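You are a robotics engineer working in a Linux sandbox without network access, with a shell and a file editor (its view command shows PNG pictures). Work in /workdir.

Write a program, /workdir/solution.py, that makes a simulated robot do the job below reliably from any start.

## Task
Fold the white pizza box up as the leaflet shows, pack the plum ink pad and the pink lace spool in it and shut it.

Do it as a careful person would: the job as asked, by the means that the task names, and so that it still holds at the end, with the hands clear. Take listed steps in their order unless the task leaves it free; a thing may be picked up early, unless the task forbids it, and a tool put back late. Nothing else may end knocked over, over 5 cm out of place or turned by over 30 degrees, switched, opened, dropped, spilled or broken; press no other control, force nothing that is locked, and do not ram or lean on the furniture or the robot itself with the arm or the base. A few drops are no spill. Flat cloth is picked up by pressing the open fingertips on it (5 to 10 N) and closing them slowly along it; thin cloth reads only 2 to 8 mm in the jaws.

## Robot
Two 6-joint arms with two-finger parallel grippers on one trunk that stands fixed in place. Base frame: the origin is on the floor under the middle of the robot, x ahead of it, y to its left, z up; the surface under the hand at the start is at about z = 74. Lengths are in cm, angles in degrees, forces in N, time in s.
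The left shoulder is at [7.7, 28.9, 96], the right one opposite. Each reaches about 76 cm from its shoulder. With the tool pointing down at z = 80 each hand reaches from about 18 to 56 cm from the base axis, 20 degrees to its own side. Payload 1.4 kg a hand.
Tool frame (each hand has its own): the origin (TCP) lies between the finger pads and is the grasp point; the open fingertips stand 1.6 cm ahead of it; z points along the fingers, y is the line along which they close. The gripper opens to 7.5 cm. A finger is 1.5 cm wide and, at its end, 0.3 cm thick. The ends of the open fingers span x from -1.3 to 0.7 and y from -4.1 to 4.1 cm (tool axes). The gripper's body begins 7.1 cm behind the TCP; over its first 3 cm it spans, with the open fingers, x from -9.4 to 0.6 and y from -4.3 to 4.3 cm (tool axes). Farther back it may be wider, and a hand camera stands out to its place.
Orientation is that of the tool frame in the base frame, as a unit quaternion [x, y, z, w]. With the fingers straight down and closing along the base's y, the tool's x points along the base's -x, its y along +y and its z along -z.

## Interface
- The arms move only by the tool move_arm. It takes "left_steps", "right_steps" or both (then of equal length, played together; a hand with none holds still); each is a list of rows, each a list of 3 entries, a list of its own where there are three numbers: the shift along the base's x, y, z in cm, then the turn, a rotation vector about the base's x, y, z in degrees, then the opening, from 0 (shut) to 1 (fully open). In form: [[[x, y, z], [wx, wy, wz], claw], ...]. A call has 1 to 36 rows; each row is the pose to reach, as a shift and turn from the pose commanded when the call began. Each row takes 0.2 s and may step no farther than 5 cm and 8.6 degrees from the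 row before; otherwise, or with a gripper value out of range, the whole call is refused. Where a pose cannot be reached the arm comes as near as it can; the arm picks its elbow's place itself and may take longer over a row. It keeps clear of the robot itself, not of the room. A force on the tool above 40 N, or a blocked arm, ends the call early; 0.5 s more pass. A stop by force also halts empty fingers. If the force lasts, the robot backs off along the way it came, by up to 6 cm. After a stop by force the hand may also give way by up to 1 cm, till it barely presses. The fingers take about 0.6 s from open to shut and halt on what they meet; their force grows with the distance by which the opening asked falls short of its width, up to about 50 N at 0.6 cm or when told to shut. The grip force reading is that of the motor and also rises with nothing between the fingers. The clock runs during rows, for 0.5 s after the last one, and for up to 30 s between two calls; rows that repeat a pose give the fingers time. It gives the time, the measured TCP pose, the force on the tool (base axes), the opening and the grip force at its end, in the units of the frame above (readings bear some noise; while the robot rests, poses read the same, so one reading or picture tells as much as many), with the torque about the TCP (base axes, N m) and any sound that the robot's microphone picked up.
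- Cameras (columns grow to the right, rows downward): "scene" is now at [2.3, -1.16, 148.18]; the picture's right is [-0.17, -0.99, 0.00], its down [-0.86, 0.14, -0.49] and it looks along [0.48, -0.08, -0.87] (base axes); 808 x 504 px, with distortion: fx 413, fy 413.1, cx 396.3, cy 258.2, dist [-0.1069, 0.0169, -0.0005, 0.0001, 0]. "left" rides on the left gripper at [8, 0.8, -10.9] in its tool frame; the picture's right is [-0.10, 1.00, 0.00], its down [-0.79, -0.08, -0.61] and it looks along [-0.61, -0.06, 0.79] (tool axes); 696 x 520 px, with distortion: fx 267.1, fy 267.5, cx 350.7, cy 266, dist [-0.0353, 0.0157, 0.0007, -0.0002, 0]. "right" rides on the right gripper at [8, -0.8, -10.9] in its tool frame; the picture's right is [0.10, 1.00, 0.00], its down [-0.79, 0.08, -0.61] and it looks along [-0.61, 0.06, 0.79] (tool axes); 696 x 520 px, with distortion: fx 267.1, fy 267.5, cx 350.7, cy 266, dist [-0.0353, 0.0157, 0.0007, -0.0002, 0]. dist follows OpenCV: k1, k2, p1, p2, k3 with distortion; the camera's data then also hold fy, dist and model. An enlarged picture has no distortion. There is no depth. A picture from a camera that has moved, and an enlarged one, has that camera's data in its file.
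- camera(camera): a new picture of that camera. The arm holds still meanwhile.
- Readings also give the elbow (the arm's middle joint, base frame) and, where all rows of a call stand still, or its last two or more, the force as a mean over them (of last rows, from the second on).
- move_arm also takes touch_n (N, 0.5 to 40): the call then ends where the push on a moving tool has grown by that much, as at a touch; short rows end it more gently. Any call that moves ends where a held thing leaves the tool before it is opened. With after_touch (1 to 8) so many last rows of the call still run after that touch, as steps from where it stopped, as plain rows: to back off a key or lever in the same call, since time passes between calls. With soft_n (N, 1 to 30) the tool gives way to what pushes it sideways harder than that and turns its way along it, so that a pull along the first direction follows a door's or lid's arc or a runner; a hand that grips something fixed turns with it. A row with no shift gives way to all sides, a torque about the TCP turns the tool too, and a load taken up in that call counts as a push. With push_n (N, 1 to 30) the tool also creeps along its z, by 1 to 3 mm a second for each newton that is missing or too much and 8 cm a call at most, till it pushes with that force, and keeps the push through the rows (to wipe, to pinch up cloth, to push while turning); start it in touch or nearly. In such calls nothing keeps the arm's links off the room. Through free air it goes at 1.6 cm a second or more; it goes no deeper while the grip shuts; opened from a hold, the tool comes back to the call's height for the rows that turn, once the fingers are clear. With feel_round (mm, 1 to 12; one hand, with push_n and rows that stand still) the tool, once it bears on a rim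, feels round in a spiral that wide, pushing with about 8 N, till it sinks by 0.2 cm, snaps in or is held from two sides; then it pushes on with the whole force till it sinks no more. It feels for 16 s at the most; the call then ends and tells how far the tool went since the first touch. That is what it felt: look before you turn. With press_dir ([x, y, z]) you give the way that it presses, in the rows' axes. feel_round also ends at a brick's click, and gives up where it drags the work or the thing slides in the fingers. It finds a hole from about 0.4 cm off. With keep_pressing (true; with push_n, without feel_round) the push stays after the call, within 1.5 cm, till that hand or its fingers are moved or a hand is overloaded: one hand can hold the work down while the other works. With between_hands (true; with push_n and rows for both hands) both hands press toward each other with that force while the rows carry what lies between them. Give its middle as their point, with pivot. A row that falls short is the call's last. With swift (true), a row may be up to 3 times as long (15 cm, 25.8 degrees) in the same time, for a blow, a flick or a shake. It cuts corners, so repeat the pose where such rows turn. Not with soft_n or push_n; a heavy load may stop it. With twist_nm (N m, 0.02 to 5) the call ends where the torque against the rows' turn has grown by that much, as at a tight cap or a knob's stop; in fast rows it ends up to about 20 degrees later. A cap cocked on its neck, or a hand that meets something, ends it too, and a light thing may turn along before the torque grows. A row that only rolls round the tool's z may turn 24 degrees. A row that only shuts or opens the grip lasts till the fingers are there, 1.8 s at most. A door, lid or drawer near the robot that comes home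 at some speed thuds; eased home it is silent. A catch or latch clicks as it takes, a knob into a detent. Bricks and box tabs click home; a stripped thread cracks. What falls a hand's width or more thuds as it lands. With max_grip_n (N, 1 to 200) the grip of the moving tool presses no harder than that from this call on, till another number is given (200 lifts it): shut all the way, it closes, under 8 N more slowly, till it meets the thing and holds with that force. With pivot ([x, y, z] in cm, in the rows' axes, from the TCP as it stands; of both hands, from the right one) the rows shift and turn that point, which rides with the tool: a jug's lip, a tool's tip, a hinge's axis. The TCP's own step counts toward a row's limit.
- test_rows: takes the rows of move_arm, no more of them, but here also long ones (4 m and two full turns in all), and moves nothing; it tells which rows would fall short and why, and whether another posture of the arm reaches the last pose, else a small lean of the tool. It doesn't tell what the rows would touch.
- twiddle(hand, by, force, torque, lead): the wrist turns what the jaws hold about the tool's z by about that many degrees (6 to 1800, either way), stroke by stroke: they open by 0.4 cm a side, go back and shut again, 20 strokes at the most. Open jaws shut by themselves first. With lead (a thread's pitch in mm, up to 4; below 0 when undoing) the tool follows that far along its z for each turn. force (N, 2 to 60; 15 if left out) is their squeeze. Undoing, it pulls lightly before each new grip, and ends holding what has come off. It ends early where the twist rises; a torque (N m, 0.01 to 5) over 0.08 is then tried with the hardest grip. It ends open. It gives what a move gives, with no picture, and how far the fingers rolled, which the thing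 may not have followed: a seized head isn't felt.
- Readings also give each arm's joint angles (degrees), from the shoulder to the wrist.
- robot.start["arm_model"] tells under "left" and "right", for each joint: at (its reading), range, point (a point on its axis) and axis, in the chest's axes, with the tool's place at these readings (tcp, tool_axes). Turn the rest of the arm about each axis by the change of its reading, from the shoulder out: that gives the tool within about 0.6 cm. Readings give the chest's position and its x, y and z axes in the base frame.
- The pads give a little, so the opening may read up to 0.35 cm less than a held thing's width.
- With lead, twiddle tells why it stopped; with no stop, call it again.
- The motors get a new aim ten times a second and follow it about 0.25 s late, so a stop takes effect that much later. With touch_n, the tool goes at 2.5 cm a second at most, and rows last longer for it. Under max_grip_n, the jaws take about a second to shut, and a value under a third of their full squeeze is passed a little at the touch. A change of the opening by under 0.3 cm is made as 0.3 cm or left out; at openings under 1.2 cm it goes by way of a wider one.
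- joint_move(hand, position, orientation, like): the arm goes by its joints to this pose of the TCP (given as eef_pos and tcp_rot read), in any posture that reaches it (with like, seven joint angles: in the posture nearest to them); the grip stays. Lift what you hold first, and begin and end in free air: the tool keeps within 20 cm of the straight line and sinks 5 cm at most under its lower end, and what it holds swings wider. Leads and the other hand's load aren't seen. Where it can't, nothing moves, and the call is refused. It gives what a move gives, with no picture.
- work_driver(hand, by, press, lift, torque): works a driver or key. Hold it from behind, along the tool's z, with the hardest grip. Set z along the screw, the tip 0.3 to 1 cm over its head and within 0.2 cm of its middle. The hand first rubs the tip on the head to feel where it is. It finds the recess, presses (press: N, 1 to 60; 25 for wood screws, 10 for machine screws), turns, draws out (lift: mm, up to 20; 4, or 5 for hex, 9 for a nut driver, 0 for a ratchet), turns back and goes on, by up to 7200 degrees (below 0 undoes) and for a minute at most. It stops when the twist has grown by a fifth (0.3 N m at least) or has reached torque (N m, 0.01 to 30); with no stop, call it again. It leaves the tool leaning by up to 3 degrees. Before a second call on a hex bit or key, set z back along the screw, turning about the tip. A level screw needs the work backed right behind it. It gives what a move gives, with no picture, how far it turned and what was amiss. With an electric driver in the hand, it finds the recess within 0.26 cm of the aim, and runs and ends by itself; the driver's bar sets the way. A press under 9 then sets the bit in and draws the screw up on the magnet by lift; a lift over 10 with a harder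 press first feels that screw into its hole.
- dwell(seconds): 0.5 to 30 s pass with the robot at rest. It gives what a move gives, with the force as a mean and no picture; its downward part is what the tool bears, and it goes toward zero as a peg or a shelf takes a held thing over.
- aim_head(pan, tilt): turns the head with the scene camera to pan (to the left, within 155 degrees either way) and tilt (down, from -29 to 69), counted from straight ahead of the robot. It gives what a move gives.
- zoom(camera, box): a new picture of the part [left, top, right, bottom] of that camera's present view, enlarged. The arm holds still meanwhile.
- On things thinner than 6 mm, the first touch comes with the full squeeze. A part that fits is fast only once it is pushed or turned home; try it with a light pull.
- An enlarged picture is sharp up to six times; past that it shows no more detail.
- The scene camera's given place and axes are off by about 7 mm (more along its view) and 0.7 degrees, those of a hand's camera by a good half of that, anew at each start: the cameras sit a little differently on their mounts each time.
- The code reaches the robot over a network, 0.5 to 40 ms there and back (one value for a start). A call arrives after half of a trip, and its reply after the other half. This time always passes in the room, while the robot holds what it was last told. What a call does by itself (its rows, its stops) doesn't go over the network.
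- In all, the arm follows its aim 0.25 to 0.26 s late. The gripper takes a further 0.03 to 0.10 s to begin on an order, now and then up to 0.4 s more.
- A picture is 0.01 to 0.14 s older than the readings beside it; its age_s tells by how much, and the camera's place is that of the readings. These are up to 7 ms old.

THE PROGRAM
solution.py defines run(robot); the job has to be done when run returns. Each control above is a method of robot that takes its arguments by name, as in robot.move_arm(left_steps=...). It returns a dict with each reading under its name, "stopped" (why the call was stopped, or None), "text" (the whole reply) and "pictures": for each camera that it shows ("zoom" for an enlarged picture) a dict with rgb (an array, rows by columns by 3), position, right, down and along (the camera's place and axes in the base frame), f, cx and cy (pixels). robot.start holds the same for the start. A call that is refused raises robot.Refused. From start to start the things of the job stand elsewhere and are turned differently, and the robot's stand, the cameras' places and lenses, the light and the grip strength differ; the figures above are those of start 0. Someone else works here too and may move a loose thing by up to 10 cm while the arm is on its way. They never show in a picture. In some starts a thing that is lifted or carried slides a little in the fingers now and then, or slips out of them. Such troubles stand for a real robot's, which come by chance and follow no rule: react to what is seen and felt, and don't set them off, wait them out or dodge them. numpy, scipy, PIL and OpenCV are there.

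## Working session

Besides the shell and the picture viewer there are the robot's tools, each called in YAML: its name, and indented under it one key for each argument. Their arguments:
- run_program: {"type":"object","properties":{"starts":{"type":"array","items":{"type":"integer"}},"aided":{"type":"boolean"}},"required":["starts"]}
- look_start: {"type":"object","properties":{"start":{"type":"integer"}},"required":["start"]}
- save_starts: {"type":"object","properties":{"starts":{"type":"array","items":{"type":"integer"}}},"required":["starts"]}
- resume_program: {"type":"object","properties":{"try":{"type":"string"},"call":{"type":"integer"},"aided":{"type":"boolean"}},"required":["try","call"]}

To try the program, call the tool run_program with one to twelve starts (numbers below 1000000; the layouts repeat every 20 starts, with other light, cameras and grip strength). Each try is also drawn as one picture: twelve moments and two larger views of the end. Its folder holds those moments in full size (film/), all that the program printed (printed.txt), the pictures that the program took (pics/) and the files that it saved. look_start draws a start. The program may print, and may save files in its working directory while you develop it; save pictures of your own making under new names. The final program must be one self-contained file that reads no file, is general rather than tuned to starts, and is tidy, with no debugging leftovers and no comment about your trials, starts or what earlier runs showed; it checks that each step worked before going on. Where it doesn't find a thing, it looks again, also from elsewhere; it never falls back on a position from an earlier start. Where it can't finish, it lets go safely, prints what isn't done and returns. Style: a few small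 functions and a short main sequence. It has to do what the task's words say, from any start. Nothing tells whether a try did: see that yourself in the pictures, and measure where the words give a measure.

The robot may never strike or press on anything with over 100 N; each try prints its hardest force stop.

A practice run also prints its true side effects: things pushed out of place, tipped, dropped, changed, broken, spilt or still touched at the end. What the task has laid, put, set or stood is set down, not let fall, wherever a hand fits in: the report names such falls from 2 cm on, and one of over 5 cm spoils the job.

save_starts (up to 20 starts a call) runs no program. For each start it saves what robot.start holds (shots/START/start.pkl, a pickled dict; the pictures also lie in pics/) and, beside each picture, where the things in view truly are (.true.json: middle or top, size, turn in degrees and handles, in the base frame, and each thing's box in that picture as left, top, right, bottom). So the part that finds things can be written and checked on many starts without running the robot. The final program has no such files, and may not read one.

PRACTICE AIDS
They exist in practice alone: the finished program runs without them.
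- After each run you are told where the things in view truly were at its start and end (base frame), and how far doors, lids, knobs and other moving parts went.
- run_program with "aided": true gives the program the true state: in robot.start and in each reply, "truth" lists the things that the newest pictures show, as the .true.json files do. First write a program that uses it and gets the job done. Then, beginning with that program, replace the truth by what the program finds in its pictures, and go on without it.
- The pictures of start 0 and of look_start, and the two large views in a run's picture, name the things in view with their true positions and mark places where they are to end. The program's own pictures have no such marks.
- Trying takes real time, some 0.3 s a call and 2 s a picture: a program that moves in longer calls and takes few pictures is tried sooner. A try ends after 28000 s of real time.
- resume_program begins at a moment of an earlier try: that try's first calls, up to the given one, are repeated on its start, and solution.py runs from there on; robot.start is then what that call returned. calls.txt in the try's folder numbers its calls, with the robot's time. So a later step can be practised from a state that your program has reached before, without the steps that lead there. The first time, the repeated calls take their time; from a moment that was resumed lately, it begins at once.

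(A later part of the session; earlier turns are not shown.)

```bash
cd /workdir && cat src/f_packing.py src/g_main.py; cat dev/b.py dev/debug.py; cat dev/x2.py dev/x3.py 2>/dev/null || cat x2.py x3.py
```

```text
# ---------------------------------------------------------------- the items

SPOTS = {PAD.name: (2.6, 2.1), SPOOL.name: (-2.6, -3.8)}
LANE = ((-16.5, -32.0), (-16.0, -8.0))     # the way past the lid
GRIP_HEIGHT = 0.4


def is_packed(cell, item, place):
    """Whether the item lies in the tray, clear of where the wings and the flap come down."""
    u, v, _ = ((item.rim @ turn(place[2] * UP).T + [*place[:2], TABLE] - cell.box[0]) @ cell.box[1]).T
    return abs(u).max() < 7.8 and v.min() > -8.2 and v.max() < 6.8


def hand_view(cell, hand):
    cam = Camera(cell.call("camera", camera=hand)["pictures"][hand])
    return cell.model[hand].camera(cam, cell.read(hand))


def locate(cell, item):
    """Looks for an item on its side of the table, then all over it, then from the hands."""
    def area(*sides):
        return cell.picture(np.array([(x, y, TABLE) for x in (22, 62) for y in sides]))

    s = SIGN[item.hand]
    for view in (lambda: area(12 * s, 52 * s), lambda: area(-22, 22), lambda: hand_view(cell, item.hand),
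                 lambda: area(-12 * s, -52 * s), lambda: hand_view(cell, OTHER[item.hand])):
        place = find_item(view(), item)
        if place is not None:
            cell.items[item.name] = (item, place)
            return place
    raise Stopped(f"the {item.name} is not in sight")


def over_item(cell, item, place, w, opening):
    """The hand upright over an item's middle, its fingertips w above the table."""
    def margin(way):
        q = joints(item.hand, *cell.model[item.hand].order(way))
        return min(np.minimum(q - LIMITS[:, 0], LIMITS[:, 1] - q).min(), 12)

    turns = (0, 180) if item is PAD else (0, 30, 60)
    azimuths = [(place[2] + 90) % 180 - 90 + 90 * SIGN[item.hand] if item is PAD else 90 * SIGN[item.hand]]
    options = [attitude(azimuths[0] + SIGN[item.hand] * more, 0, tilt) for tilt in (0, 5, -5, 10, -10) for more in turns]
    R = max(options, key=lambda R: margin(way_in(WORLD, (*place[:2], 1), R)))
    return way_in(WORLD, np.array([*place[:2], w]) + 0.9 * R[:, 0], R, opening)


def pick(cell, item):
    hand, place = item.hand, locate(cell, item)
    for _ in range(4):
        cell.go(hand, cell.swing(hand, over_item(cell, item, place, 8, OPEN)))
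        cell.go(hand, [over_item(cell, item, place, 4.5, OPEN)] * 2)
        before, place = place, find_item(hand_view(cell, hand), item, place)
        if place is None:
            raise Stopped(f"the {item.name} is gone")
        if math.dist(place[:2], before[:2]) < 1.5:
            break
    cell.go(hand, [over_item(cell, item, place, w, OPEN) for w in (3, GRIP_HEIGHT, GRIP_HEIGHT)], cm=1)
    cell.go(hand, [over_item(cell, item, place, GRIP_HEIGHT, 0)] * 7, max_grip_n=14)
    check_grip(cell, item)
    del cell.items[item.name]
    return place


def check_grip(cell, item):
    if abs(cell.width(item.hand) - item.width) > 0.8:
        raise Stopped(f"the {item.name} is not in the fingers")


def low_route(cell, stops):
    """Points (x, y, height) along these stops, just high enough to clear the box and the other item."""
    points = np.vstack([np.linspace(a, b, int(math.dist(a, b) / 1.5) + 2) for a, b in zip(stops, stops[1:])])
    tops = np.vstack([rim_of(cell.box, cell.angles), *([*place[:2], TABLE + item.height] for item, place in cell.items.values())])
    near = np.linalg.norm(points[:, None] - tops[:, :2], axis=2) < 6.5
    over_trunk = np.interp(points[:, 0], (26, 30), (4.8, 2))
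    return np.column_stack([points, np.maximum(np.where(near, tops[:, 2] - TABLE, 0).max(1), over_trunk) + 1.3])


def bring(cell, item, start, stops, end, level):
    """Carries the item that is held from start by the stops to end, and sets it down there."""
    hand, first, last = item.hand, over_item(cell, item, start, GRIP_HEIGHT, 0), over_item(cell, item, end, GRIP_HEIGHT + level, 0)
    route = low_route(cell, [start[:2], *stops, end[:2]])
    turns = np.linspace(joints(hand, first.p, first.R)[5], joints(hand, last.p, last.R)[5], len(route))
    ways = []
    for (x, y, w), share, roll in zip(route, np.linspace(0, 1, len(route)), turns):
        q = joints(hand, first.p + (x - start[0], y - start[1], 0), first.R)
        R = links(hand, np.r_[q[:5], roll]).R if share < 1 else last.R
        ways.append(way_in(WORLD, np.array([x, y, w + GRIP_HEIGHT]) + 0.9 * R[:, 0], R))
    cell.go(hand, ways, cm=2)
    check_grip(cell, item)
    cell.go(hand, [last._replace(p=last.p + 0.8 * UP)], cm=1.5)
    check_grip(cell, item)
    cell.go(hand, [last._replace(force=-3 * UP)] * 2, cm=0.4)
    loose = last._replace(opening=item.width + 1.3)
    clear = loose._replace(p=last.p + 7 * UP)
    cell.go(hand, [loose] * 4 + [clear, cell.raised(hand, clear)], cm=2)
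    cell.park(hand)


def put_aside(cell, item):
    """Moves an item that lies where the blank is to be folded to a bare spot beside that."""
    start, s = pick(cell, item), SIGN[item.hand]
    x, y = GRID[..., 0], GRID[..., 1]
    merit = np.minimum(cell.bare, 6) - 0.03 * abs(x - start[0]) - abs(s * y - 35) / 4 - 9 * ((x > 52) | (x < cell.table_edge + 4) | (x < 28))
    end = np.array([*GRID[np.unravel_index(merit.argmax(), merit.shape)][:2], 0])
    bring(cell, item, start, [], end, 0)


def try_packing(cell):
    """The poses that packing passes through; the weight of the item keeps them over the table."""
    for item, _ in cell.items.values():
        stops = [(*stop, 6) for stop in LANE if item is SPOOL] + [(*SPOTS[item.name], 1)]
        cell.go(item.hand, [cell.way(stop, attitude(90 * SIGN[item.hand]), OPEN, force=-1.5 * UP) for stop in stops])
        cell.park(item.hand)


def pack(cell, item):
    def on_table(u, v):
        return (cell.box[0] + cell.box[1] @ (u, v, 0))[:2]

    start = pick(cell, item)
    stops = [on_table(*stop) for stop in LANE] if ((start[:2] - cell.box[0][:2]) @ cell.box[1][:2, 1]) < -15 else []
    bring(cell, item, start, stops, np.array([*on_table(*SPOTS[item.name]), place_of(cell.box)[2]]), CARD)


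# ---------------------------------------------------------------- the job

Step = namedtuple("Step", "what act limits clicks", defaults=[0])


def tray_steps():
    for s, side in SIDE.items():
        yield Step(f"lift the {side} side", partial(lift_side, s=s), {side: (8, 125)})
        yield Step(f"stand the {side} side up", partial(raise_side, s=s), {side: (85, 105)})
    for hand in HANDS:
        for s in SIDE:
            yield Step(f"fold the {ear_name(s, hand)} in", partial(fold_ear, s=s, hand=hand), {ear_name(s, hand): (74, 110)})
    yield Step("lift the front", lift_front, {"front+top": (8, 250)})
    yield Step("raise the front wall", raise_front, {"front": (22, 125)})
    yield Step("lock the inner wall", roll_front, {"front": (84, 96)}, clicks=1)


def lid_steps():
    yield Step("raise the back wall", raise_back, {"back": (30, 100)})
    for s in (-1, 1):
        yield Step(f"fold the {SIDE[s]} wing in", partial(fold_wing, s=s), {SIDE[s] + " wing": (83, 110)})
    yield Step("fold the flap in", fold_flap, {"flap": (50, 100)})


def withdraw(cell):
    """Lets go of whatever the hands hold and takes them away, the right one first."""
    cell.pinching = False
    for hand in HANDS[::-1]:
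        p, R = cell.model[hand].tool(joints(hand, *cell.read(hand)))
        here = Way(p + 0.2 * UP, R, cell.width(hand), TIP, np.zeros(3))
        loose = here._replace(opening=min(here.opening + 2, OPEN))
        back = loose._replace(p=p - 7 * R[:, 2] + UP)
        if p[2] < TABLE + 20:
            with suppress(Stopped):
                cell.go(hand, [here, loose, loose, loose, back, back._replace(p=np.r_[back.p[:2], max(back.p[2], TABLE + 14)])], cm=2)
        with suppress(Stopped):
            cell.park(hand)


def is_done(cell, step):
    return cell.clicks >= step.clicks and all(low <= sum(cell.angles[name] for name in names.split("+")) <= high
                                              for names, (low, high) in step.limits.items())


def make_room(cell, act, shift, berth=0.0):
    """Brings the box to where the arms have room for an act."""
    for _ in range(4):
        place = Rehearsal(cell, act, berth).best_place()
        if abs((place - place_of(cell.box)) * [1, 1, 0.4]).max() < 1:
            return
        shift(cell, place)


def achieve(cell, step, shift):
    """Does a step till it is seen to be done."""
    for attempt in range(4):
        if is_done(cell, step):
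            return
        act = partial(step.act, attempt=attempt)
        try:
            make_room(cell, act, shift)
            act(cell)
        except Stopped:
            withdraw(cell)
            with suppress(Stopped):
                cell.look(*"+".join(step.limits).split("+"))
    if not is_done(cell, step):
        raise Unfinished(step.what)


def persist(cell, what, attempt):
    """Repeats an attempt till it says that it has worked."""
    for _ in range(5):
        try:
            if attempt():
                return
        except Stopped:
            withdraw(cell)
    raise Unfinished(what)


def clear_away(cell, item):
    if SIGN[item.hand] * locate(cell, item)[1] > item.keep_off:
        return True
    put_aside(cell, item)
    return False


def stow(cell, item):
    if not cell.pinching:
        cell.look()
        if is_packed(cell, item, locate(cell, item)):
            del cell.items[item.name]
            return True
    make_room(cell, try_packing, carry, berth=8)
    release_front(cell)
    pack(cell, item)
    return False


def prepare(cell):
    persist(cell, "find the flat box", partial(survey, cell))
    for hand in HANDS:
        persist(cell, f"measure the {hand} arm", partial(calibrate, cell, hand))
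    for item in (PAD, SPOOL):
        persist(cell, f"move the {item.name} out of the way", partial(clear_away, cell, item))


def do_job(cell):
    for step in tray_steps():
        achieve(cell, step, drag)
    for step in lid_steps():
        achieve(cell, step, carry)
    for item in (PAD, SPOOL):
        persist(cell, f"pack the {item.name}", partial(stow, cell, item))
    achieve(cell, Step("shut the lid", shut, {"back": (80, 100), "lid": (84, 110)}), carry)


def run(robot):
    cell = Cell(robot)
    try:
        prepare(cell)
        do_job(cell)
    except Unfinished as step:
        withdraw(cell)
        print(f"Not done: {step}, and what comes after it.")
#!/usr/bin/env python3
"""b.py exp.py [rundir tag]: src + dev layer + experiment -> solution.py"""
import sys,glob,pickle,base64,zlib
src=''.join(open(f).read() for f in sorted(glob.glob('/workdir/src/*.py')))+open('/workdir/dev/debug.py').read()
state=None
if len(sys.argv)>2:
    blob=pickle.load(open(glob.glob(f'/workdir/runs/{sys.argv[2]}')[0]+'/marks.pkl','rb'))[sys.argv[3]]
    state=base64.b64encode(blob); print('resume call',pickle.loads(zlib.decompress(blob))['calls'],len(state))
src+=f'STATE={state!r}\n'+open('/workdir/dev/'+sys.argv[1]).read()
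compile(src,'solution.py','exec'); open('/workdir/solution.py','w').write(src)


# ================================================================ DEV LAYER
import pickle, base64, zlib, time, signal
np.set_printoptions(precision=2, suppress=True, linewidth=200)
NAMES = {"left side": "far", "right side": "near", "left front ear": "far front ear", "right front ear": "near front ear", "left back ear": "far back ear", "right back ear": "near back ear", "front wall": "front", "wall top": "top", "inner wall": "inner", "back wall": "back", "lid": "lid", "lid flap": "flap", "left lid wing": "far wing", "right lid wing": "near wing"}
SHORT = lambda n: n if " " not in n else "".join(w[0] for w in n.split())
class DBG: calls = 0; log = []; marks = {}; told = {}; verbose = 0; lines = []; looks = []
def say(*a, level=0):
    s = re.sub(r"\[ +", "[", re.sub(" +", " ", " ".join(map(str, a))))
    DBG.lines.append(s)
    if level <= DBG.verbose: print(s)
def truth(cell):
    t = cell.reply.get("truth") or []
    return {x["name"].replace("white pizza box ", ""): x for x in (t["things"] if isinstance(t, dict) else t)}
def true_place(cell):
    b = truth(cell).get("white pizza box")
    return None if not b or "centre" not in b else np.array([*b["centre"][:2], (b["yaw"] + 360) % 360 - 180, b["tilt"]])
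def true_angles(cell):
    T = truth(cell); return {v: T[k]["now"] for k, v in NAMES.items() if k in T and "now" in T[k]}
_call = Cell.call
def call(self, control, **k):
    r = _call(self, control, **k); DBG.calls += 1
    A = true_angles(self); ch = {n: a for n, a in A.items() if abs(a - DBG.told.get(n, 0)) >= 1.5}; DBG.told.update(ch)
    import traceback
    where = "<".join(f.name for f in traceback.extract_stack()[::-1] if f.name not in ("call", "play", "move", "go", "<module>", "<lambda>", "run", "achieve", "_achieve", "look_", "do_job", "experiment", "persist", "prepare", "touch_") and "solution" in f.filename)[:26]
    DBG.log.append((DBG.calls, control, where, dict(self.aim), {a: b for a, b in r.items() if a not in ("pictures", "arm_model")}))
    heard = [l for l in r["text"].split("\n") if "heard" in l]
    if control == "move_arm":
        s = f"#{DBG.calls} {where}"
        for h in HANDS:
            if h + "_steps" in k and self.read(h)[0][2] < 90: s += f" {h[0].upper()}{self.box[1].T @ (self.model[h].tool(joints(h, *self.read(h)))[0] - self.box[0])}|{np.linalg.norm(r[h + '_wrist_force']):.0f} w{self.width(h):.1f}"
        if where.startswith("follow") or where.startswith("flick"):
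            h = [h for h in HANDS if h + "_steps" in k][0]; s += f" F{np.round(self.box[1].T @ self.feel(h, TIP)[1], 1)}"
        say(s, true_place(self), *(f"{SHORT(n)}={a:.0f}" for n, a in ch.items()), *heard, level=2)
    if r["stopped"] or "out of reach" in r["text"]: say(f"#{DBG.calls} {where} STOP", (r["stopped"] or "")[:110], [l[:150] for l in r["text"].split("\n") if "out of reach" in l], level=1 if "left the tool" in (r["stopped"] or "") else 0)
    return r
Cell.call = call
_fit = fit_box
def fit_box(*a):
    out = _fit(*a); DBG.fit = out[2]; DBG.looks.append((DBG.calls, a[0].p, a[0].R, a[3:], out)); return out
_look = Cell.look
def look_(self, *free, **expected):
    try: return _look(self, *free, **expected)
    finally:
        A, tp = true_angles(self), true_place(self)
        say(f"#{DBG.calls} look", np.round(place_of(self.box), 1), "" if tp is None else np.round(place_of(self.box) - tp[:3], 1), f"fit {DBG.fit:.2f}", *(f"{SHORT(n)}={self.angles[n]:.0f}" + (f"/{A[n]:.0f}" if n in A else "") for n in (*free, *expected)), level=1)
Cell.look = look_
_touch = Cell.touch
def touch_(self, hand, way):
    z = self.model[hand].x[2]; _touch(self, hand, way); say(f"touch {hand} {self.model[hand].x[2] - z:.2f}", level=1)
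Cell.touch = touch_
def mark(cell, tag):
    d = {k: v for k, v in cell.__dict__.items() if k not in ("robot", "reply", "model", "eye", "items")}
    d.update(x={h: (m.x, 0) for h, m in cell.model.items()}, eye={**cell.eye.__dict__, "image": None}, items={n: p for n, (_, p) in cell.items.items()}, calls=DBG.calls)
    DBG.marks[tag] = zlib.compress(pickle.dumps(d)); say("MARK", tag, DBG.calls, level=1)
def restore(cell, blob):
    d = pickle.loads(zlib.decompress(blob))
    for h, (x, droop) in d.pop("x").items(): cell.model[h].x = x
    cell.eye = Camera.__new__(Camera); cell.eye.__dict__.update(d.pop("eye"), image=np.zeros((504, 808, 3), np.float32))
    cell.items = {n: (PAD if n == PAD.name else SPOOL, p) for n, p in d.pop("items").items()}
    DBG.calls = d.pop("calls"); cell.__dict__.update(d)
    return cell
def flush():
    pickle.dump(DBG.marks, open("marks.pkl", "wb")); pickle.dump((DBG.log, DBG.looks), open("log.pkl", "wb")); open("trace.txt", "w").write("\n".join(DBG.lines))
_Stopped_init = Stopped.__init__
def _stopped(self, *a): _Stopped_init(self, *a); say("Stopped:", str(a[0])[:60])
Stopped.__init__ = _stopped
_achieve = achieve
class Enough(Exception): pass
DBG.until = None
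def achieve(cell, step, shift):
    if is_done(cell, step): return
    n = DBG.calls
    try: _achieve(cell, step, shift)
    finally:
        A = true_angles(cell)
        say(f"== {step.what} #{n}-{DBG.calls} at", np.round(place_of(cell.box)), *(f"{SHORT(k)}={cell.angles[k]:.0f}" + (f"/{A[k]:.0f}" if k in A else "") for k in "+".join(step.limits).split("+")))
    mark(cell, step.what)
    if DBG.until and DBG.until in step.what: raise Enough()
_persist = persist
def persist(cell, what, attempt):
    n = DBG.calls; _persist(cell, what, attempt); say(f"== {what} #{n}-{DBG.calls}", level=0 if "pack" in what or DBG.calls - n > 40 else 1); mark(cell, what)
    if DBG.until and DBG.until in what: raise Enough()
def run(robot):
    import resource; resource.setrlimit(resource.RLIMIT_CPU, (1500, 1500))
    DBG.calls = 0; DBG.log = []; DBG.marks = {}; DBG.told = {}; DBG.lines = []; DBG.looks = []
    cell = Cell(robot); t = time.time()
    if STATE: restore(cell, base64.b64decode(STATE))
    try: experiment(cell)
    except (Unfinished, Stopped, Enough) as why: say("ENDED:", why)
    finally: say(f"calls {DBG.calls} real {time.time() - t:.0f}s"); flush()
def experiment(cell):
    DBG.verbose = 0
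    do_job(cell)
def experiment(cell):
    DBG.verbose=-1
    try: prepare(cell); do_job(cell); print("ALL DONE", DBG.calls)
    except Unfinished as why: withdraw(cell); print("UNFINISHED", why, DBG.calls)
```

```bash
cd /workdir && python3 dev/b.py x3.py
```

```text
(no output)
```

run_program:
  starts: [23,24]
  aided: true

```text
start 23: the program ran to its end; ended at 362 s after 198 calls; force stops 0; side effects: none; picture: runs/080_start23/film.png
truly, at the start (base frame, cm): white pizza box middle [33.2, -2.0, 74.1], turned -173.0 degrees; plum ink pad middle [32.8, 25.6, 74.8], turned -114.0 degrees; white pizza box inside top [33.2, -2.2, 74.3], turned -173.0 degrees; pink lace spool middle [30.4, -40.6, 74.9], turned -97.0 degrees; white pizza box right back ear middle [23.5, -13.6, 74.1], turned to 0.0 degrees (shut 90.0, open 0.0); white pizza box back wall middle [34.5, -12.2, 74.1], turned to -0.0 degrees (shut 90.0, open 0.0); white pizza box right lid wing middle [25.8, -23.5, 74.1], turned to 0.0 degrees (shut 90.0, open 0.0); white pizza box lid middle [35.7, -22.0, 74.1], turned to 0.0 degrees (shut 90.0, open 0.0); white pizza box right front ear middle [20.9, 7.0, 74.1], turned to -0.0 degrees (shut 90.0, open 0.0); white pizza box front wall middle [31.9, 8.3, 74.1], turned to -0.0 degrees (shut 90.0, open 0.0); white pizza box wall top middle [31.6, 11.0, 74.1], turned to -0.0 degrees (shut 90.0, open 0.0); white pizza box inner wall middle [31.2, 13.6, 74.1], turned to 0.0 degrees (shut 90.0, open 0.0); white pizza box right side middle [22.2, -3.4, 74.1], turned to 0.0 degrees (shut 90.0, open 0.0); white pizza box lid flap middle [36.8, -31.2, 74.1], turned to 0.0 degrees (shut 90.0, open 0.0); white pizza box left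 lid wing middle [45.7, -21.0, 74.1], turned to 0.0 degrees (shut 90.0, open 0.0); white pizza box left back ear middle [45.4, -10.8, 74.1], turned to 0.0 degrees (shut 90.0, open 0.0)
truly, at the end (base frame, cm): white pizza box middle [25.5, -2.2, 74.2], turned -152.0 degrees; plum ink pad middle [36.6, 35.7, 74.8], turned -90.0 degrees; white pizza box inside top [25.5, -2.3, 74.3], turned -152.0 degrees; pink lace spool middle [30.4, -40.6, 74.9], turned -97.0 degrees; white pizza box lid flap middle [39.4, -28.2, 74.2], turned to 0.0 degrees (shut 90.0, open 0.0); white pizza box right lid wing middle [26.3, -24.9, 74.2], turned to 0.1 degrees (shut 90.0, open 0.0); pink t-shirt middle [51.5, 45.7, 76.2], its own corners (two of the hem, then the upper outer ends) [[53.8, 40.6, 74.3], [50.9, 46.1, 74.2], [57.7, 48.9, 74.1], [40.0, 41.3, 74.1]], the middle of its top edge [48.0, 50.2, 74.2], 22% lying open; white pizza box lid middle [35.0, -19.9, 74.1], turned to 0.0 degrees (shut 90.0, open 0.0); white pizza box right back ear middle [20.6, -16.5, 74.2], turned to 0.0 degrees (shut 90.0, open 0.0); white pizza box left lid wing middle [44.0, -15.5, 74.2], turned to 0.1 degrees (shut 90.0, open 0.0); white pizza box left front ear middle [30.2, 12.3, 74.2], turned to 0.1 degrees (shut 90.0, open 0.0); white pizza box back wall middle [30.3, -11.3, 74.1], turned to -0.0 degrees (shut 90.0, open 0.0); white pizza box inner wall middle [18.0, 11.7, 74.2], turned to -0.0 degrees (shut 90.0, open 0.0); white pizza box wall top middle [19.3, 9.3, 74.2], turned to -0.0 degrees (shut 90.0, open 0.0); white pizza box left back ear middle [40.0, -6.0, 74.2], turned to 0.5 degrees (shut 90.0, open 0.0); white pizza box front wall middle [20.6, 6.9, 74.2], turned to 0.0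 degrees (shut 90.0, open 0.0)
truly, parts that move: white pizza box right back ear turns from 90 (shut) to 0 (open) degrees: 0 at the start, 0 to 0 on the way, 0 at the end; white pizza box back wall turns from 90 (shut) to 0 (open) degrees: -0 at the start, -0 to -0 on the way, -0 at the end; white pizza box right lid wing turns from 90 (shut) to 0 (open) degrees: 0 at the start, 0 to 0.1 on the way, 0.1 at the end; white pizza box lid turns from 90 (shut) to 0 (open) degrees: 0 at the start, 0 to 0 on the way, 0 at the end; white pizza box right front ear turns from 90 (shut) to 0 (open) degrees: -0 at the start, -0 to -0 on the way, -0 at the end; white pizza box front wall turns from 90 (shut) to 0 (open) degrees: -0 at the start, -0 to -0 on the way, 0 at the end; white pizza box wall top turns from 90 (shut) to 0 (open) degrees: -0 at the start, -0 to -0 on the way, -0 at the end; white pizza box inner wall turns from 90 (shut) to 0 (open) degrees: 0 at the start, 0 to 0 on the way, -0 at the end
UNFINISHED lift the far side 198

start 24: the program ran to its end; ended at 466 s after 254 calls; force stops 0; side effects: none; picture: runs/080_start24/film.png
truly, at the start (base frame, cm): white pizza box middle [42.4, -6.3, 74.1], turned -180.0 degrees; plum ink pad middle [50.5, 22.3, 74.8], turned -97.0 degrees; white pizza box inside top [42.4, -6.5, 74.3], turned -180.0 degrees; pink lace spool middle [53.0, -41.4, 74.9], turned -101.0 degrees; white pizza box right back ear middle [31.4, -16.6, 74.1], turned to 0.0 degrees (shut 90.0, open 0.0); white pizza box back wall middle [42.4, -16.7, 74.1], turned to -0.0 degrees (shut 90.0, open 0.0); white pizza box right lid wing middle [32.4, -26.8, 74.1], turned to 0.0 degrees (shut 90.0, open 0.0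); white pizza box lid middle [42.5, -26.5, 74.1], turned to 0.0 degrees (shut 90.0, open 0.0); white pizza box right side middle [31.4, -6.3, 74.1], turned to 0.0 degrees (shut 90.0, open 0.0); white pizza box lid flap middle [42.5, -35.8, 74.1], turned to 0.0 degrees (shut 90.0, open 0.0); white pizza box left back ear middle [53.5, -16.6, 74.1], turned to 0.0 degrees (shut 90.0, open 0.0); white pizza box left lid wing middle [52.5, -26.7, 74.1], turned to 0.0 degrees (shut 90.0, open 0.0); white pizza box left side middle [53.5, -6.3, 74.1], turned to 0.0 degrees (shut 90.0, open 0.0); white pizza box right front ear middle [31.3, 4.1, 74.1], turned to -0.0 degrees (shut 90.0, open 0.0); white pizza box front wall middle [42.4, 4.0, 74.1], turned to -0.0 degrees (shut 90.0, open 0.0); white pizza box wall top middle [42.4, 6.7, 74.1], turned to -0.0 degrees (shut 90.0, open 0.0)
truly, at the end (base frame, cm): white pizza box middle [28.0, -4.4, 74.1], turned -146.0 degrees; plum ink pad middle [50.4, 35.5, 74.8], turned -91.0 degrees; white pizza box inside top [28.1, -4.6, 74.3], turned -146.0 degrees; pink lace spool middle [53.0, -41.4, 74.9], turned -101.0 degrees; white pizza box right lid wing middle [31.2, -27.0, 74.2], turned to 0.1 degrees (shut 90.0, open 0.0); white pizza box lid flap middle [44.6, -28.8, 74.2], turned to 0.0 degrees (shut 90.0, open 0.0); white pizza box lid middle [39.4, -21.0, 74.2], turned to -0.0 degrees (shut 90.0, open 0.0); white pizza box right back ear middle [24.7, -19.1, 74.2], turned to 0.0 degrees (shut 90.0, open 0.0); white pizza box back wall middle [33.8, -12.9, 74.2], turned to 0.0 degrees (shut 90.0, open 0.0); white pizza box left lid wing middle [47.8, -15.6, 74.2], turned to 0.1 degrees (shut 90.0, open 0.0); white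 pizza box left front ear middle [31.2, 10.5, 74.2], turned to 0.0 degrees (shut 90.0, open 0.0); white pizza box right side middle [18.9, -10.7, 74.2], turned to 0.0 degrees (shut 90.0, open 0.0); pink t-shirt middle [66.5, 45.7, 76.2], its own corners (two of the hem, then the upper outer ends) [[68.8, 40.6, 74.3], [65.9, 46.1, 74.2], [72.7, 48.9, 74.1], [55.0, 41.3, 74.1]], the middle of its top edge [63.0, 50.2, 74.2], 22% lying open; white pizza box inner wall middle [19.1, 8.6, 74.2], turned to 0.0 degrees (shut 90.0, open 0.0); white pizza box left back ear middle [42.9, -6.7, 74.2], turned to 0.1 degrees (shut 90.0, open 0.0); white pizza box wall top middle [20.6, 6.4, 74.2], turned to -0.0 degrees (shut 90.0, open 0.0)
truly, parts that move: white pizza box right back ear turns from 90 (shut) to 0 (open) degrees: 0 at the start, 0 to 0 on the way, 0 at the end; white pizza box back wall turns from 90 (shut) to 0 (open) degrees: -0 at the start, -0 to -0 on the way, 0 at the end; white pizza box right lid wing turns from 90 (shut) to 0 (open) degrees: 0 at the start, 0 to 0.1 on the way, 0.1 at the end; white pizza box lid turns from 90 (shut) to 0 (open) degrees: 0 at the start, 0 to 0 on the way, -0 at the end; white pizza box right side turns from 90 (shut) to 0 (open) degrees: 0 at the start, 0 to 0 on the way, 0 at the end; white pizza box lid flap turns from 90 (shut) to 0 (open) degrees: 0 at the start, 0 to 0 on the way, 0 at the end; white pizza box left back ear turns from 90 (shut) to 0 (open) degrees: 0 at the start, 0 to 0.1 on the way, 0.1 at the end; white pizza box left lid wing turns from 90 (shut) to 0 (open) degrees: 0 at the start, 0 to 0.1 on the way, 0.1 at the end
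UNFINISHED lift the far side 254
```

```bash
cd /workdir; cat dev/tr.sh; grep -v "^#[0-9]* \(calibrate\|park\|touch\)" runs/080_start23/trace.txt | cut -c1-170 | sed -n 1,200p | awk 'NR>14' | head -90
```

```text
#!/bin/bash
# tr.sh run lo hi [exclude]
awk -v lo=$2 -v hi=$3 '{n=substr($1,2)+0} $1~/^#/{keep=(n>=lo&&n<=hi)} keep' /workdir/runs/$1*/trace.txt | grep -v "${4:-touch\|hold_down\|park\|stop_hold\|MARK}" | sed 's/STOP stopped in row \([0-9]*\) (\([a-z]*\) hand): the held thing left.*/left-tool \1 \2/; s/roll_front/rf/; s/raise_front/Rf/; s/\. /  /g; s/  */ /g' | cut -c1-150
#77 pick<put_aside<clear_away L[12.92 25.59 6.07]|2 w7.5 [33.2 -2. 7. 0. ]
#79 pick<put_aside<clear_away L[12.91 25.65 2. ]|2 w7.5 [33.2 -2. 7. 0. ]
#80 pick<put_aside<clear_away L[12.91 25.59 1.94]|1 w5.0 [33.2 -2. 7. 0. ]
#81 bring<put_aside<clear_away L[8.53 37.01 5.02]|3 w5.0 [33.2 -2. 7. 0. ]
#82 bring<put_aside<clear_away L[8.53 36.95 2.69]|3 w5.0 [33.2 -2. 7. 0. ]
#83 bring<put_aside<clear_away L[8.24 36.77 1.85]|2 w5.0 [33.2 -2. 7. 0. ]
#84 bring<put_aside<clear_away [33.2 -2. 7. 0. ]
== move the plum ink pad out of the way #67-86
MARK move the plum ink pad out of the way 86
== move the pink lace spool out of the way #86-87
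MARK move the pink lace spool out of the way 87
#88 hold_down<hold_opposite<li R[-3.01 -0.76 10.31]|5 w0.0 [33.2 -2. 7. 0. ]
#89 look [31.9 -2.4 7.5] [-1.3 -0.5 0.5] fit 1.00
#90 hold_down<hold_opposite<li R[-3.26 -0.52 2.49]|4 w0.0 [33.2 -2. 7. 0. ]
Stopped: nothing under the fingertip
#100 withdraw R[-3.96 -4.77 14.12]|4 w2.0 [33.2 -2. 7. 0. ]
#103 look [31.9 -2.4 7.5] [-1.3 -0.5 0.5] fit 1.00 far=1
#104 hold_down<hold_opposite<li R[-2.97 -0.78 10.32]|3 w0.0 [33.2 -2. 7. 0. ]
#105 look [32. -2.4 7.5] [-1.2 -0.5 0.5] fit 1.00
#106 hold_down<hold_opposite<li R[-2.99 -0.75 2.3 ]|4 w0.0 [33.2 -2. 7. 0. ]
touch right -0.19
#113 hold_down<hold_opposite<li R[-1.53 -2.28 1.28]|8 w0.0 [33.2 -2. 7. 0. ]
#114 flick<lift_side L[9.9 0.7 2.84]|2 w6.0 F[15.8 455.7 673.2] [33.2 -2. 7. 0. ]
touch left -0.07
#118 flick<lift_side L[11.12 0.9 1.8 ]|8 w6.0 F[-0.6 -4.1 -4.7] [33.2 -2. 7. 0. ]
#119 flick<lift_side L[8.35 0.86 1.76]|15 w6.0 F[4.8 1.9 -3.7] [31.9 -2.3 8. 0. ]
#120 flick<lift_side L[-1.1 3.76 4.98]|4 w6.0 F[-7.5 -17.3 -36.1] [28.5 -3.4 13. 0. ]
#121 flick<lift_side L[12.31 0.81 11.87]|3 w6.0 F[-17.4 -59.1 -113. ] [28.5 -3.4 13. 0. ]
#123 let_go<stop_holding<lift_s R[-3.03 -0.66 2.41]|5 w0.0 [28.5 -3.4 13. 0. ]
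#124 let_go<stop_holding<lift_s R[-3.08 -0.82 10.46]|3 w0.0 [28.5 -3.4 13. 0. ]
#127 look [27.3 -3.9 12.9] [-1.2 -0.5 -0.1] fit 1.00 far=-1
#128 drag<make_room L[3.86 5.72 10.6 ]|5 w1.2 R[3.79 -15.19 10.59]|2 w0.0 [28.5 -3.4 13. 0. ]
#129 look [27.3 -3.9 12.9] [-1.2 -0.5 -0.1] fit 1.00
#130 drag<make_room L[3.72 5.63 2.69]|2 w0.1 R[3.88 -15.13 2.52]|2 w0.0 [28.5 -3.4 13. 0. ]
touch left -0.04
touch right 0.10
#137 drag<make_room L[7.66 8.97 1.84]|10 w0.1 R[9.11 -11.4 1.86]|9 w0.0 [31.1 -0.4 15. 0. ]
#138 drag<make_room L[7.32 9.13 10.34]|2 w0.1 R[8.01 -11.65 10.38]|2 w0.0 [31. -0.4 15. 0. ]
#140 look [29.8 -0.9 15.3] [-1.2 -0.5 0.3] fit 1.00
#141 hold_down<hold_opposite<li R[-3.05 -0.74 10.41]|2 w0.0 [31. -0.4 15. 0. ]
#142 look [29.9 -0.9 15.3] [-1.1 -0.5 0.3] fit 1.00
#143 hold_down<hold_opposite<li R[-2.91 -0.59 2.35]|4 w0.0 [31. -0.4 15. 0. ]
touch right -0.04
#147 hold_down<hold_opposite<li R[-1.54 -2.24 1.36]|12 w0.0 [31. -0.4 15. 0. ]
#148 flick<lift_side L[9.89 0.96 2.94]|2 w6.0 F[27.6 500.2 749.7] [31. -0.4 15. 0. ]
touch left 0.13
#153 flick<lift_side L[11.25 0.89 1.84]|10 w6.0 F[-0.9 -5.8 -7.2] [31.1 -0.4 15. 0. ]
#154 flick<lift_side L[8.21 0.95 1.92]|17 w6.1 F[5.5 0.7 -6.2] [29.7 -1. 16. 0. ]
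#155 flick<lift_side L[-2.2 5.15 5.21]|3 w6.0 F[-12.2 -21.5 -43. ] [25.5 -3. 23. 0. ]
#156 flick<lift_side L[12.16 0.79 12.28]|3 w6.0 F[-21.7 -79.9 -148.8] [25.5 -3. 23. 0. ]
#158 let_go<stop_holding<lift_s R[-3.04 -0.56 2.36]|4 w0.0 [25.5 -3. 23. 0. ]
#159 let_go<stop_holding<lift_s R[-3.13 -0.68 10.28]|3 w0.0 [25.5 -3. 23. 0. ]
#162 look [24.4 -3.6 23.7] [-1.1 -0.6 0.7] fit 1.00 far=-0
#163 drag<make_room L[4.01 5.51 10.47]|4 w0.0 R[3.85 -15.49 10.74]|2 w0.0 [25.5 -3. 23. 0. ]
#164 look [24.4 -3.6 23.7] [-1.1 -0.6 0.7] fit 1.00
#165 drag<make_room L[3.88 5.3 2.6 ]|2 w0.0 R[4.06 -15.38 2.73]|2 w0.0 [25.5 -3. 23. 0. ]
touch left -0.18
touch right 0.03
#172 drag<make_room L[11.37 7.24 1.81]|10 w0.0 R[9.77 -13.27 1.92]|7 w0.0 [29.9 0.6 22. 0. ]
#173 drag<make_room L[10.94 7.19 10.4 ]|3 w0.0 R[8.67 -13.49 10.29]|3 w0.0 [29.8 0.5 22. 0. ]
#175 look [28.6 0. 22.9] [-1.2 -0.5 0.9] fit 1.00
#176 hold_down<hold_opposite<li R[-3.01 -0.84 10.31]|3 w0.0 [29.8 0.5 22. 0. ]
#177 look [28.7 0. 23.1] [-1.1 -0.5 1.1] fit 1.00
#178 hold_down<hold_opposite<li R[-3.03 -0.56 2.51]|3 w0.0 [29.8 0.5 22. 0. ]
touch right -0.08
#182 hold_down<hold_opposite<li R[-1.48 -2.25 1.34]|11 w0.0 [29.8 0.5 22. 0. ]
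#183 flick<lift_side L[9.81 0.68 2.94]|2 w6.0 F[52.5 534. 798.2] [29.8 0.5 22. 0. ]
touch left 0.10
#187 flick<lift_side L[11.2 1.01 1.78]|10 w6.0 F[-1.4 -4.2 -3.9] [29.8 0.5 22. 0. ]
#188 flick<lift_side L[7.49 1.18 1.95]|18 w6.1 F[7.8 1.1 -6. ] [27.9 -0.7 24. 0. ]
#189 flick<lift_side L[-2.75 6.71 5.28]|2 w6.0 F[-18.3 -25.4 -49.4] [25.4 -2.2 28. 0. ]
#190 flick<lift_side L[12.06 0.7 12.48]|2 w6.0 F[-27. -100.9 -183.3] [25.4 -2.2 28. 0. ]
#192 let_go<stop_holding<lift_s R[-3.08 -0.7 2.36]|4 w0.0 [25.5 -2.2 28. 0. ]
#193 let_go<stop_holding<lift_s R[-3.24 -0.83 10.23]|4 w0.0 [25.5 -2.2 28. 0. ]
#196 look [24.2 -2.7 28.7] [-1.3 -0.5 0.7] fit 1.00 far=2
== lift the far side #87-196 at [24. -3. 29.] far=2
calls 198 real 459s
```

```bash
cd /workdir && cat dev/x4.py; grep -v "park" runs/079_start23/trace.txt | cut -c1-150 | head -30; echo; sed -n '/^#104/,/^#118/p' runs/080_start23/trace.txt | cut -c1-150;  sed -n '/^#8[0-9] hold_down/,$p' runs/080_start24/trace.txt | grep -v "park\|touch<" | cut -c1-150 | head -60
```

```text
def show(cell, tag, *tips):
    A = true_angles(cell); out = [tag]
    for h, tip in tips:
        p, f = cell.feel(h, tip); out.append(f"{h[0].upper()}{cell.box[1].T @ (p - cell.box[0])} F{np.round(cell.box[1].T @ f, 1)} |{np.linalg.norm(cell.reply[h + '_wrist_force']):.0f}")
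    say(*out, true_place(cell), {k: round(A[k], 1) for k in ("near", "far") if k in A})
def slow_flick(cell, s, push, pin):
    hand = "left" if s > 0 else "right"; hinge, outward, length = np.array((8.65 * s, 0.3 * SIGN[hand], 0)), s * X, 4.8
    hold = hold_down(cell, OTHER[hand], pin * s, 0, 38, (9 * s, 0, -19), tilt=10)
    R, finger = facing(90 * SIGN[hand], 38, 5, outward)
    def at(angle, out=0.1, up=0.0, push=0.0, down=0.0):
        c, n = cs(angle)
        bending = np.interp(angle, (0, 13, 40), (0, 29, 41)) / length if push else 0
        point = hinge + (length + out) * (c * outward + n * UP) + up * UP
        return cell.way(point, R, 6, finger, -push * outward + ((bending - push * n) / c - down) * UP)
    tips = ((hand, at(0).tip), (OTHER[hand], TIP))
    cell.go(hand, cell.swing(hand, at(0, -0.8, 8)) + [at(0, -0.8, 1)])
    cell.touch(hand, at(0, -0.8, CARD))
    cell.go(hand, [at(0, -0.8, 0.8), at(0, 0.9, 0.8), at(0, 0.8, 0.2), at(0, 0.7, down=4)], cm=0.6); show(cell, "down", *tips)
    cell.go(hand, [at(0, push=newton, down=4) for newton in np.linspace(1, push, 7)], cm=1); show(cell, "push", *tips)
    for angle in (0, 4, 8, 12, 16, 20, 25, 30, 35, 40):
        cell.go(hand, [at(angle, push=push * (1 + angle / 150))] * 2, cm=2); show(cell, angle, *tips)
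    top = 40
    cell.go(hand, [at(top, 0, push=push / 2), at(top, 0), at(top - 15, 2.5, 1), at(top - 15, 2.5, 7)], cm=2)
    stop_holding(cell, OTHER[hand], hold)
    cell.look(**{SIDE[s]: 20}); say("rest", cell.angles[SIDE[s]])
def experiment(cell):
    DBG.verbose = 0
    drag(cell, np.array([39.0, 2, 2])); mark(cell, "dragged")
    slow_flick(cell, -1, 14, -1)
    slow_flick(cell, 1, 14, -1)
#82 drag L[3.84 5.5 10.55]|5 w1.8 R[3.76 -15.24 10.63]|1 w0.0 [33.2 -2. 7. 0. ]
#83 look [31.9 -2.5 7.4] [-1.3 -0.5 0.4] fit 1.00
#84 drag L[3.99 5.37 2.63]|2 w0.0 R[3.84 -15.22 2.81]|3 w0.0 [33.2 -2. 7. 0. ]
#85 touch<drag L[3.85 5.49 2.03]|5 w0.0 [33.2 -2. 7. 0. ]
#86 touch<drag L[3.78 5.43 1.96]|7 w0.0 [33.2 -2. 7. 0. ]
#87 touch<drag L[3.77 5.44 1.92]|10 w0.0 [33.2 -2. 7. 0. ]
touch left -0.11
#88 touch<drag R[3.88 -15.18 2.02]|1 w0.0 [33.2 -2. 7. 0. ]
#89 touch<drag R[3.85 -15.26 1.92]|4 w0.0 [33.2 -2. 7. 0. ]
#90 touch<drag R[3.82 -15.25 1.84]|9 w0.0 [33.2 -2. 7. 0. ]
#91 touch<drag R[3.81 -15.27 1.81]|13 w0.0 [33.2 -2. 7. 0. ]
touch right -0.07
#92 drag L[12.05 8.68 1.85]|6 w0.0 R[10.61 -11.88 1.82]|7 w0.0 [38.7 1.2 6. 0. ]
#93 drag L[12.01 8.73 10.32]|3 w0.0 R[9.92 -12.05 10.2 ]|2 w0.0 [38.7 1.2 6. 0. ]
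#96 look [37.4 0.7 6. ] [-1.3 -0.5 0. ] fit 1.00
MARK dragged 96
#97 hold_down<slow_flick L[1.26 0.46 10.64]|6 w0.0 [38.7 1.2 6. 0. ]
#98 look [37.4 0.7 6. ] [-1.3 -0.5 0. ] fit 1.00
#99 hold_down<slow_flick L[1.36 0.31 2.76]|3 w0.0 [38.7 1.2 6. 0. ]
#100 touch<hold_down<slow_flick L[1.35 0.44 1.98]|3 w0.0 [38.7 1.2 6. 0. ]
#101 touch<hold_down<slow_flick L[1.35 0.42 1.84]|5 w0.0 [38.7 1.2 6. 0. ]
#102 touch<hold_down<slow_flick L[1.29 0.38 1.8 ]|6 w0.0 [38.7 1.2 6. 0. ]
#103 touch<hold_down<slow_flick L[1.22 0.33 1.73]|9 w0.0 [38.7 1.2 6. 0. ]
#104 touch<hold_down<slow_flick L[1.19 0.35 1.67]|13 w0.0 [38.7 1.2 6. 0. ]
touch left 0.01
#105 hold_down<slow_flick L[-0.07 0.89 1.33]|20 w0.0 [38.2 1.3 6. 0. ]
#106 slow_flick R[-9.67 -0.74 2.88]|3 w6.0 [38.1 1.3 6. 0. ]
#107 touch<slow_flick R[-9.71 -0.76 2.15]|5 w6.0 [38.1 1.3 6. 0. ]
#108 touch<slow_flick R[-9.74 -0.77 2.1 ]|7 w6.0 [38.1 1.3 6. 0. ]
touch right -0.01

#104 hold_down<hold_opposite<li R[-2.97 -0.78 10.32]|3 w0.0 [33.2 -2. 7. 0. ]
#105 look [32. -2.4 7.5] [-1.2 -0.5 0.5] fit 1.00
#106 hold_down<hold_opposite<li R[-2.99 -0.75 2.3 ]|4 w0.0 [33.2 -2. 7. 0. ]
#107 touch<hold_down<hold_oppos R[-2.85 -0.56 1.79]|4 w0.0 [33.2 -2. 7. 0. ]
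#108 touch<hold_down<hold_oppos R[-2.72 -0.4 1.78]|5 w0.0 [33.2 -2. 7. 0. ]
#109 touch<hold_down<hold_oppos R[-2.67 -0.33 1.77]|4 w0.0 [33.2 -2. 7. 0. ]
#110 touch<hold_down<hold_oppos R[-2.56 -0.15 1.74]|5 w0.0 [33.2 -2. 7. 0. ]
#111 touch<hold_down<hold_oppos R[-2.43 0. 1.67]|6 w0.0 [33.2 -2. 7. 0. ]
#112 touch<hold_down<hold_oppos R[-2.31 0.09 1.66]|6 w0.0 [33.2 -2. 7. 0. ]
touch right -0.19
#113 hold_down<hold_opposite<li R[-1.53 -2.28 1.28]|8 w0.0 [33.2 -2. 7. 0. ]
#114 flick<lift_side L[9.9 0.7 2.84]|2 w6.0 F[15.8 455.7 673.2] [33.2 -2. 7. 0. ]
#115 touch<flick<lift_side L[9.88 0.82 2.2 ]|4 w6.0 [33.2 -2. 7. 0. ]
#116 touch<flick<lift_side L[9.84 0.82 2.16]|8 w6.0 [33.2 -2. 7. 0. ]
#117 touch<flick<lift_side L[9.77 0.76 2.11]|11 w6.0 [33.2 -2. 7. 0. ]
touch left -0.07
#118 flick<lift_side L[11.12 0.9 1.8 ]|8 w6.0 F[-0.6 -4.1 -4.7] [33.2 -2. 7. 0. ]
```

```bash
cd /workdir && cat dev/load.py | head -40; sed -n '/MARK move the pink/,$p' runs/080_start24/trace.txt | grep -v "park" | cut -c1-130 | head -50
```

```text
"""exec this to get the final program's names (offline work)"""
import sys,pickle,json,glob,time
_src=''.join(open(f).read() for f in sorted(glob.glob('/workdir/src/*.py')))
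open('/tmp/all.py','w').write(_src)
exec(compile(_src,'/tmp/all.py','exec'))
np.set_printoptions(precision=2,suppress=True,linewidth=200)
class Dummy:
    start=pickle.load(open('/workdir/shots/17/start.pkl','rb'))
def states():
    """(step, angles before) through the job"""
    c=Cell(Dummy()); c.distances=np.full(GRID.shape[:2],50.0); out=[]
    for st in [*tray_steps(),*lid_steps(),Step('shut',shut,{})]:
        out.append((st,dict(c.angles)))
        r=Rehearsal(c,partial(st.act,attempt=0)); c.angles=r.angles
        if 'lift the front' in st.what: c.angles['front']=3
    return out
import zlib
def pic(path):
    p=json.load(open(path[:-4]+'.json')); p['rgb']=cv2.imread(path)[...,::-1].copy(); return p
def cell_of(run,tag='ready'):
    d=pickle.loads(zlib.decompress(pickle.load(open(glob.glob(f'/workdir/runs/{run}')[0]+'/marks.pkl','rb'))[tag])); cell=Cell(Dummy())
    for h,(x,droop) in d.pop("x").items(): cell.model[h].x=x
    cell.eye=Camera.__new__(Camera); cell.eye.__dict__.update(d.pop("eye"),image=np.zeros((504,808,3),np.float32))
    cell.items={n:(PAD if n==PAD.name else SPOOL,p) for n,p in d.pop("items").items()}; d.pop('calls'); cell.__dict__.update(d); return cell
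def log_of(run): return pickle.load(open(glob.glob(f'/workdir/runs/{run}')[0]+'/log.pkl','rb'))
def sheet(ims,cols=3,w=530,out='/tmp/a.png'):
    ims=[cv2.imread(p) if isinstance(p,str) else np.ascontiguousarray(p[...,::-1]) for p in ims]
    ims=[cv2.resize(i,(w,int(w*i.shape[0]/i.shape[1])),interpolation=cv2.INTER_AREA) for i in ims]
    h=max(i.shape[0] for i in ims); S=np.zeros(((len(ims)+cols-1)//cols*h,cols*w,3),np.uint8)
    for k,i in enumerate(ims): S[k//cols*h:k//cols*h+i.shape[0],k%cols*w:(k%cols+1)*w]=i
    cv2.imwrite(out,S)
def look_data(run,n):
    """camera, evidence, cell args of the look that ended at call n"""
    log,looks=log_of(run); d=glob.glob(f'/workdir/runs/{run}')[0]
    k,p,R,args,out=[l for l in looks if l[0]==n][-1]
    i=[j for j,l in enumerate(looks) if l[0]==n][-1]
    zs=sorted(glob.glob(d+'/pics/*zoom.png'),key=lambda s:int(s.split('/')[-1].split('_')[0])); allz=[x[0] for x in log if x[1]=='zoom']
    cam=Camera(pic(zs[len(zs)-len(allz)+allz.index(n)])).at(p,R)
    r=[x[4] for x in log if x[0]==n][0]
    arms=[links(h,joints(h,np.array(r[h+'_eef_pos']),Rotation.from_quat(r[h+'_tcp_rot']).as_matrix())) for h in HANDS]
MARK move the pink lace spool out of the way 81
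#82 drag<make_room L[-2.11 5.62 10.7 ]|2 w0.8 R[-2. -15.03 10.65]|2 w0.0 [42.4 -6.3 0. 0. ]
#83 look [42.7 -6.7 0.8] [0.3 -0.4 0.8] fit 1.00
#84 drag<make_room L[-2.12 5.59 2.69]|3 w0.0 R[-2.02 -15.03 2.56]|3 w0.0 [42.4 -6.3 0. 0. ]
#85 touch<drag<make_room L[-2.16 5.57 2.06]|4 w0.0 [42.4 -6.3 0. 0. ]
#86 touch<drag<make_room L[-2.14 5.58 1.97]|7 w0.0 [42.4 -6.3 0. 0. ]
#87 touch<drag<make_room L[-2.19 5.57 1.92]|13 w0.0 [42.4 -6.3 0. 0. ]
touch left -0.09
#88 touch<drag<make_room R[-2.02 -15.02 1.95]|5 w0.0 [42.4 -6.3 0. 0. ]
#89 touch<drag<make_room R[-2.04 -15.04 1.89]|10 w0.0 [42.4 -6.3 0. 0. ]
touch right -0.07
#90 drag<make_room L[-6.49 8.42 1.87]|6 w0.0 R[-3.4 -11.99 1.84]|9 w0.0 [39.6 -3.6 6. 0. ]
#91 drag<make_room L[-6.41 8.32 10.45]|2 w0.0 R[-3.25 -11.94 10.42]|2 w0.0 [39.6 -3.6 6. 0. ]
#93 look [39.9 -4. 6.7] [0.3 -0.4 0.7] fit 1.00
#94 hold_down<hold_opposite<li R[-3.1 -0.77 10.43]|1 w0.0 [39.6 -3.6 6. 0. ]
#95 look [39.9 -4. 6.7] [0.3 -0.4 0.7] fit 1.00
#96 hold_down<hold_opposite<li R[-3.1 -0.73 2.39]|2 w0.0 [39.6 -3.6 6. 0. ]
#97 touch<hold_down<hold_oppos R[-2.94 -0.63 1.8 ]|3 w0.0 [39.6 -3.6 6. 0. ]
#98 touch<hold_down<hold_oppos R[-2.78 -0.54 1.75]|4 w0.0 [39.6 -3.6 6. 0. ]
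#99 touch<hold_down<hold_oppos R[-2.62 -0.42 1.73]|5 w0.0 [39.6 -3.5 6. 0. ]
#100 touch<hold_down<hold_oppos R[-2.46 -0.3 1.68]|5 w0.0 [39.6 -3.5 6. 0. ]
#101 touch<hold_down<hold_oppos R[-2.37 -0.23 1.7 ]|7 w0.0 [39.6 -3.5 6. 0. ]
touch right -0.17
#102 hold_down<hold_opposite<li R[-1.25 -2.17 1.39]|9 w0.0 [39.6 -3.5 6. 0. ]
#103 flick<lift_side L[9.76 0.87 2.97]|1 w6.0 F[20.5 354. 539.5] [39.6 -3.6 6. 0. ]
#104 touch<flick<lift_side L[9.74 0.86 2.17]|6 w6.0 [39.6 -3.6 6. 0. ]
#105 touch<flick<lift_side L[9.73 0.88 2.12]|4 w6.0 [39.6 -3.6 6. 0. ]
#106 touch<flick<lift_side L[9.71 0.86 2.1 ]|6 w6.0 [39.6 -3.6 6. 0. ]
#107 touch<flick<lift_side L[9.61 0.77 2.08]|8 w5.9 [39.6 -3.6 6. 0. ]
#108 touch<flick<lift_side L[9.62 0.74 2. ]|14 w5.9 [39.6 -3.6 6. 0. ]
touch left 0.04
#109 flick<lift_side L[11.13 0.83 1.88]|8 w6.0 F[0.3 -5.7 -8.8] [39.6 -3.6 6. 0. ]
#110 flick<lift_side L[9.09 0.7 1.83]|14 w6.1 F[2.9 1.7 -4.2] [38.9 -3.7 6. 0. ]
#111 flick<lift_side L[0.03 2.55 4.64]|4 w6.0 F[-3.4 -9.9 -26.5] [35. -4.9 11. 0. ]
#112 flick<lift_side L[12.3 0.7 11.72]|3 w6.0 F[-14.6 -41.9 -85.4] [35. -4.9 11. 0. ]
#114 let_go<stop_holding<lift_s R[-2.95 -0.7 2.35]|4 w0.0 [35. -4.9 11. 0. ]
#115 let_go<stop_holding<lift_s R[-2.98 -0.74 10.23]|4 w0.0 [35. -4.9 11. 0. ]
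#118 look [35.3 -5.4 12.2] [0.3 -0.5 1.2] fit 0.99 far=0
#119 hold_down<hold_opposite<li R[-3.11 -0.73 10.3 ]|3 w0.0 [35. -4.9 11. 0. ]
#120 look [35.3 -5.4 12.2] [0.3 -0.5 1.2] fit 0.99
#121 hold_down<hold_opposite<li R[-3.09 -0.65 2.34]|3 w0.0 [35. -4.9 11. 0. ]
#122 touch<hold_down<hold_oppos R[-3.13 -0.66 1.65]|4 w0.0 [35. -4.9 11. 0. ]
#123 touch<hold_down<hold_oppos R[-2.83 -0.55 1.6 ]|5 w0.0 [35. -4.9 11. 0. ]
#124 touch<hold_down<hold_oppos R[-2.75 -0.5 1.58]|4 w0.0 [35. -4.9 11. 0. ]
#125 touch<hold_down<hold_oppos R[-2.58 -0.41 1.56]|4 w0.0 [35. -4.9 11. 0. ]
#126 touch<hold_down<hold_oppos R[-2.4 -0.24 1.51]|5 w0.0 [35. -4.9 11. 0. ]
#127 touch<hold_down<hold_oppos R[-2.26 -0.15 1.48]|7 w0.0 [35. -4.9 11. 0. ]
#128 touch<hold_down<hold_oppos R[-2.11 -0. 1.44]|9 w0.0 [35. -4.9 11. 0. ]
#129 touch<hold_down<hold_oppos R[-1.97 0.13 1.42]|9 w0.0 [35. -4.9 11. 0. ]
#130 touch<hold_down<hold_oppos R[-1.89 0.23 1.38]|10 w0.0 [35. -4.9 11. 0. ]
```

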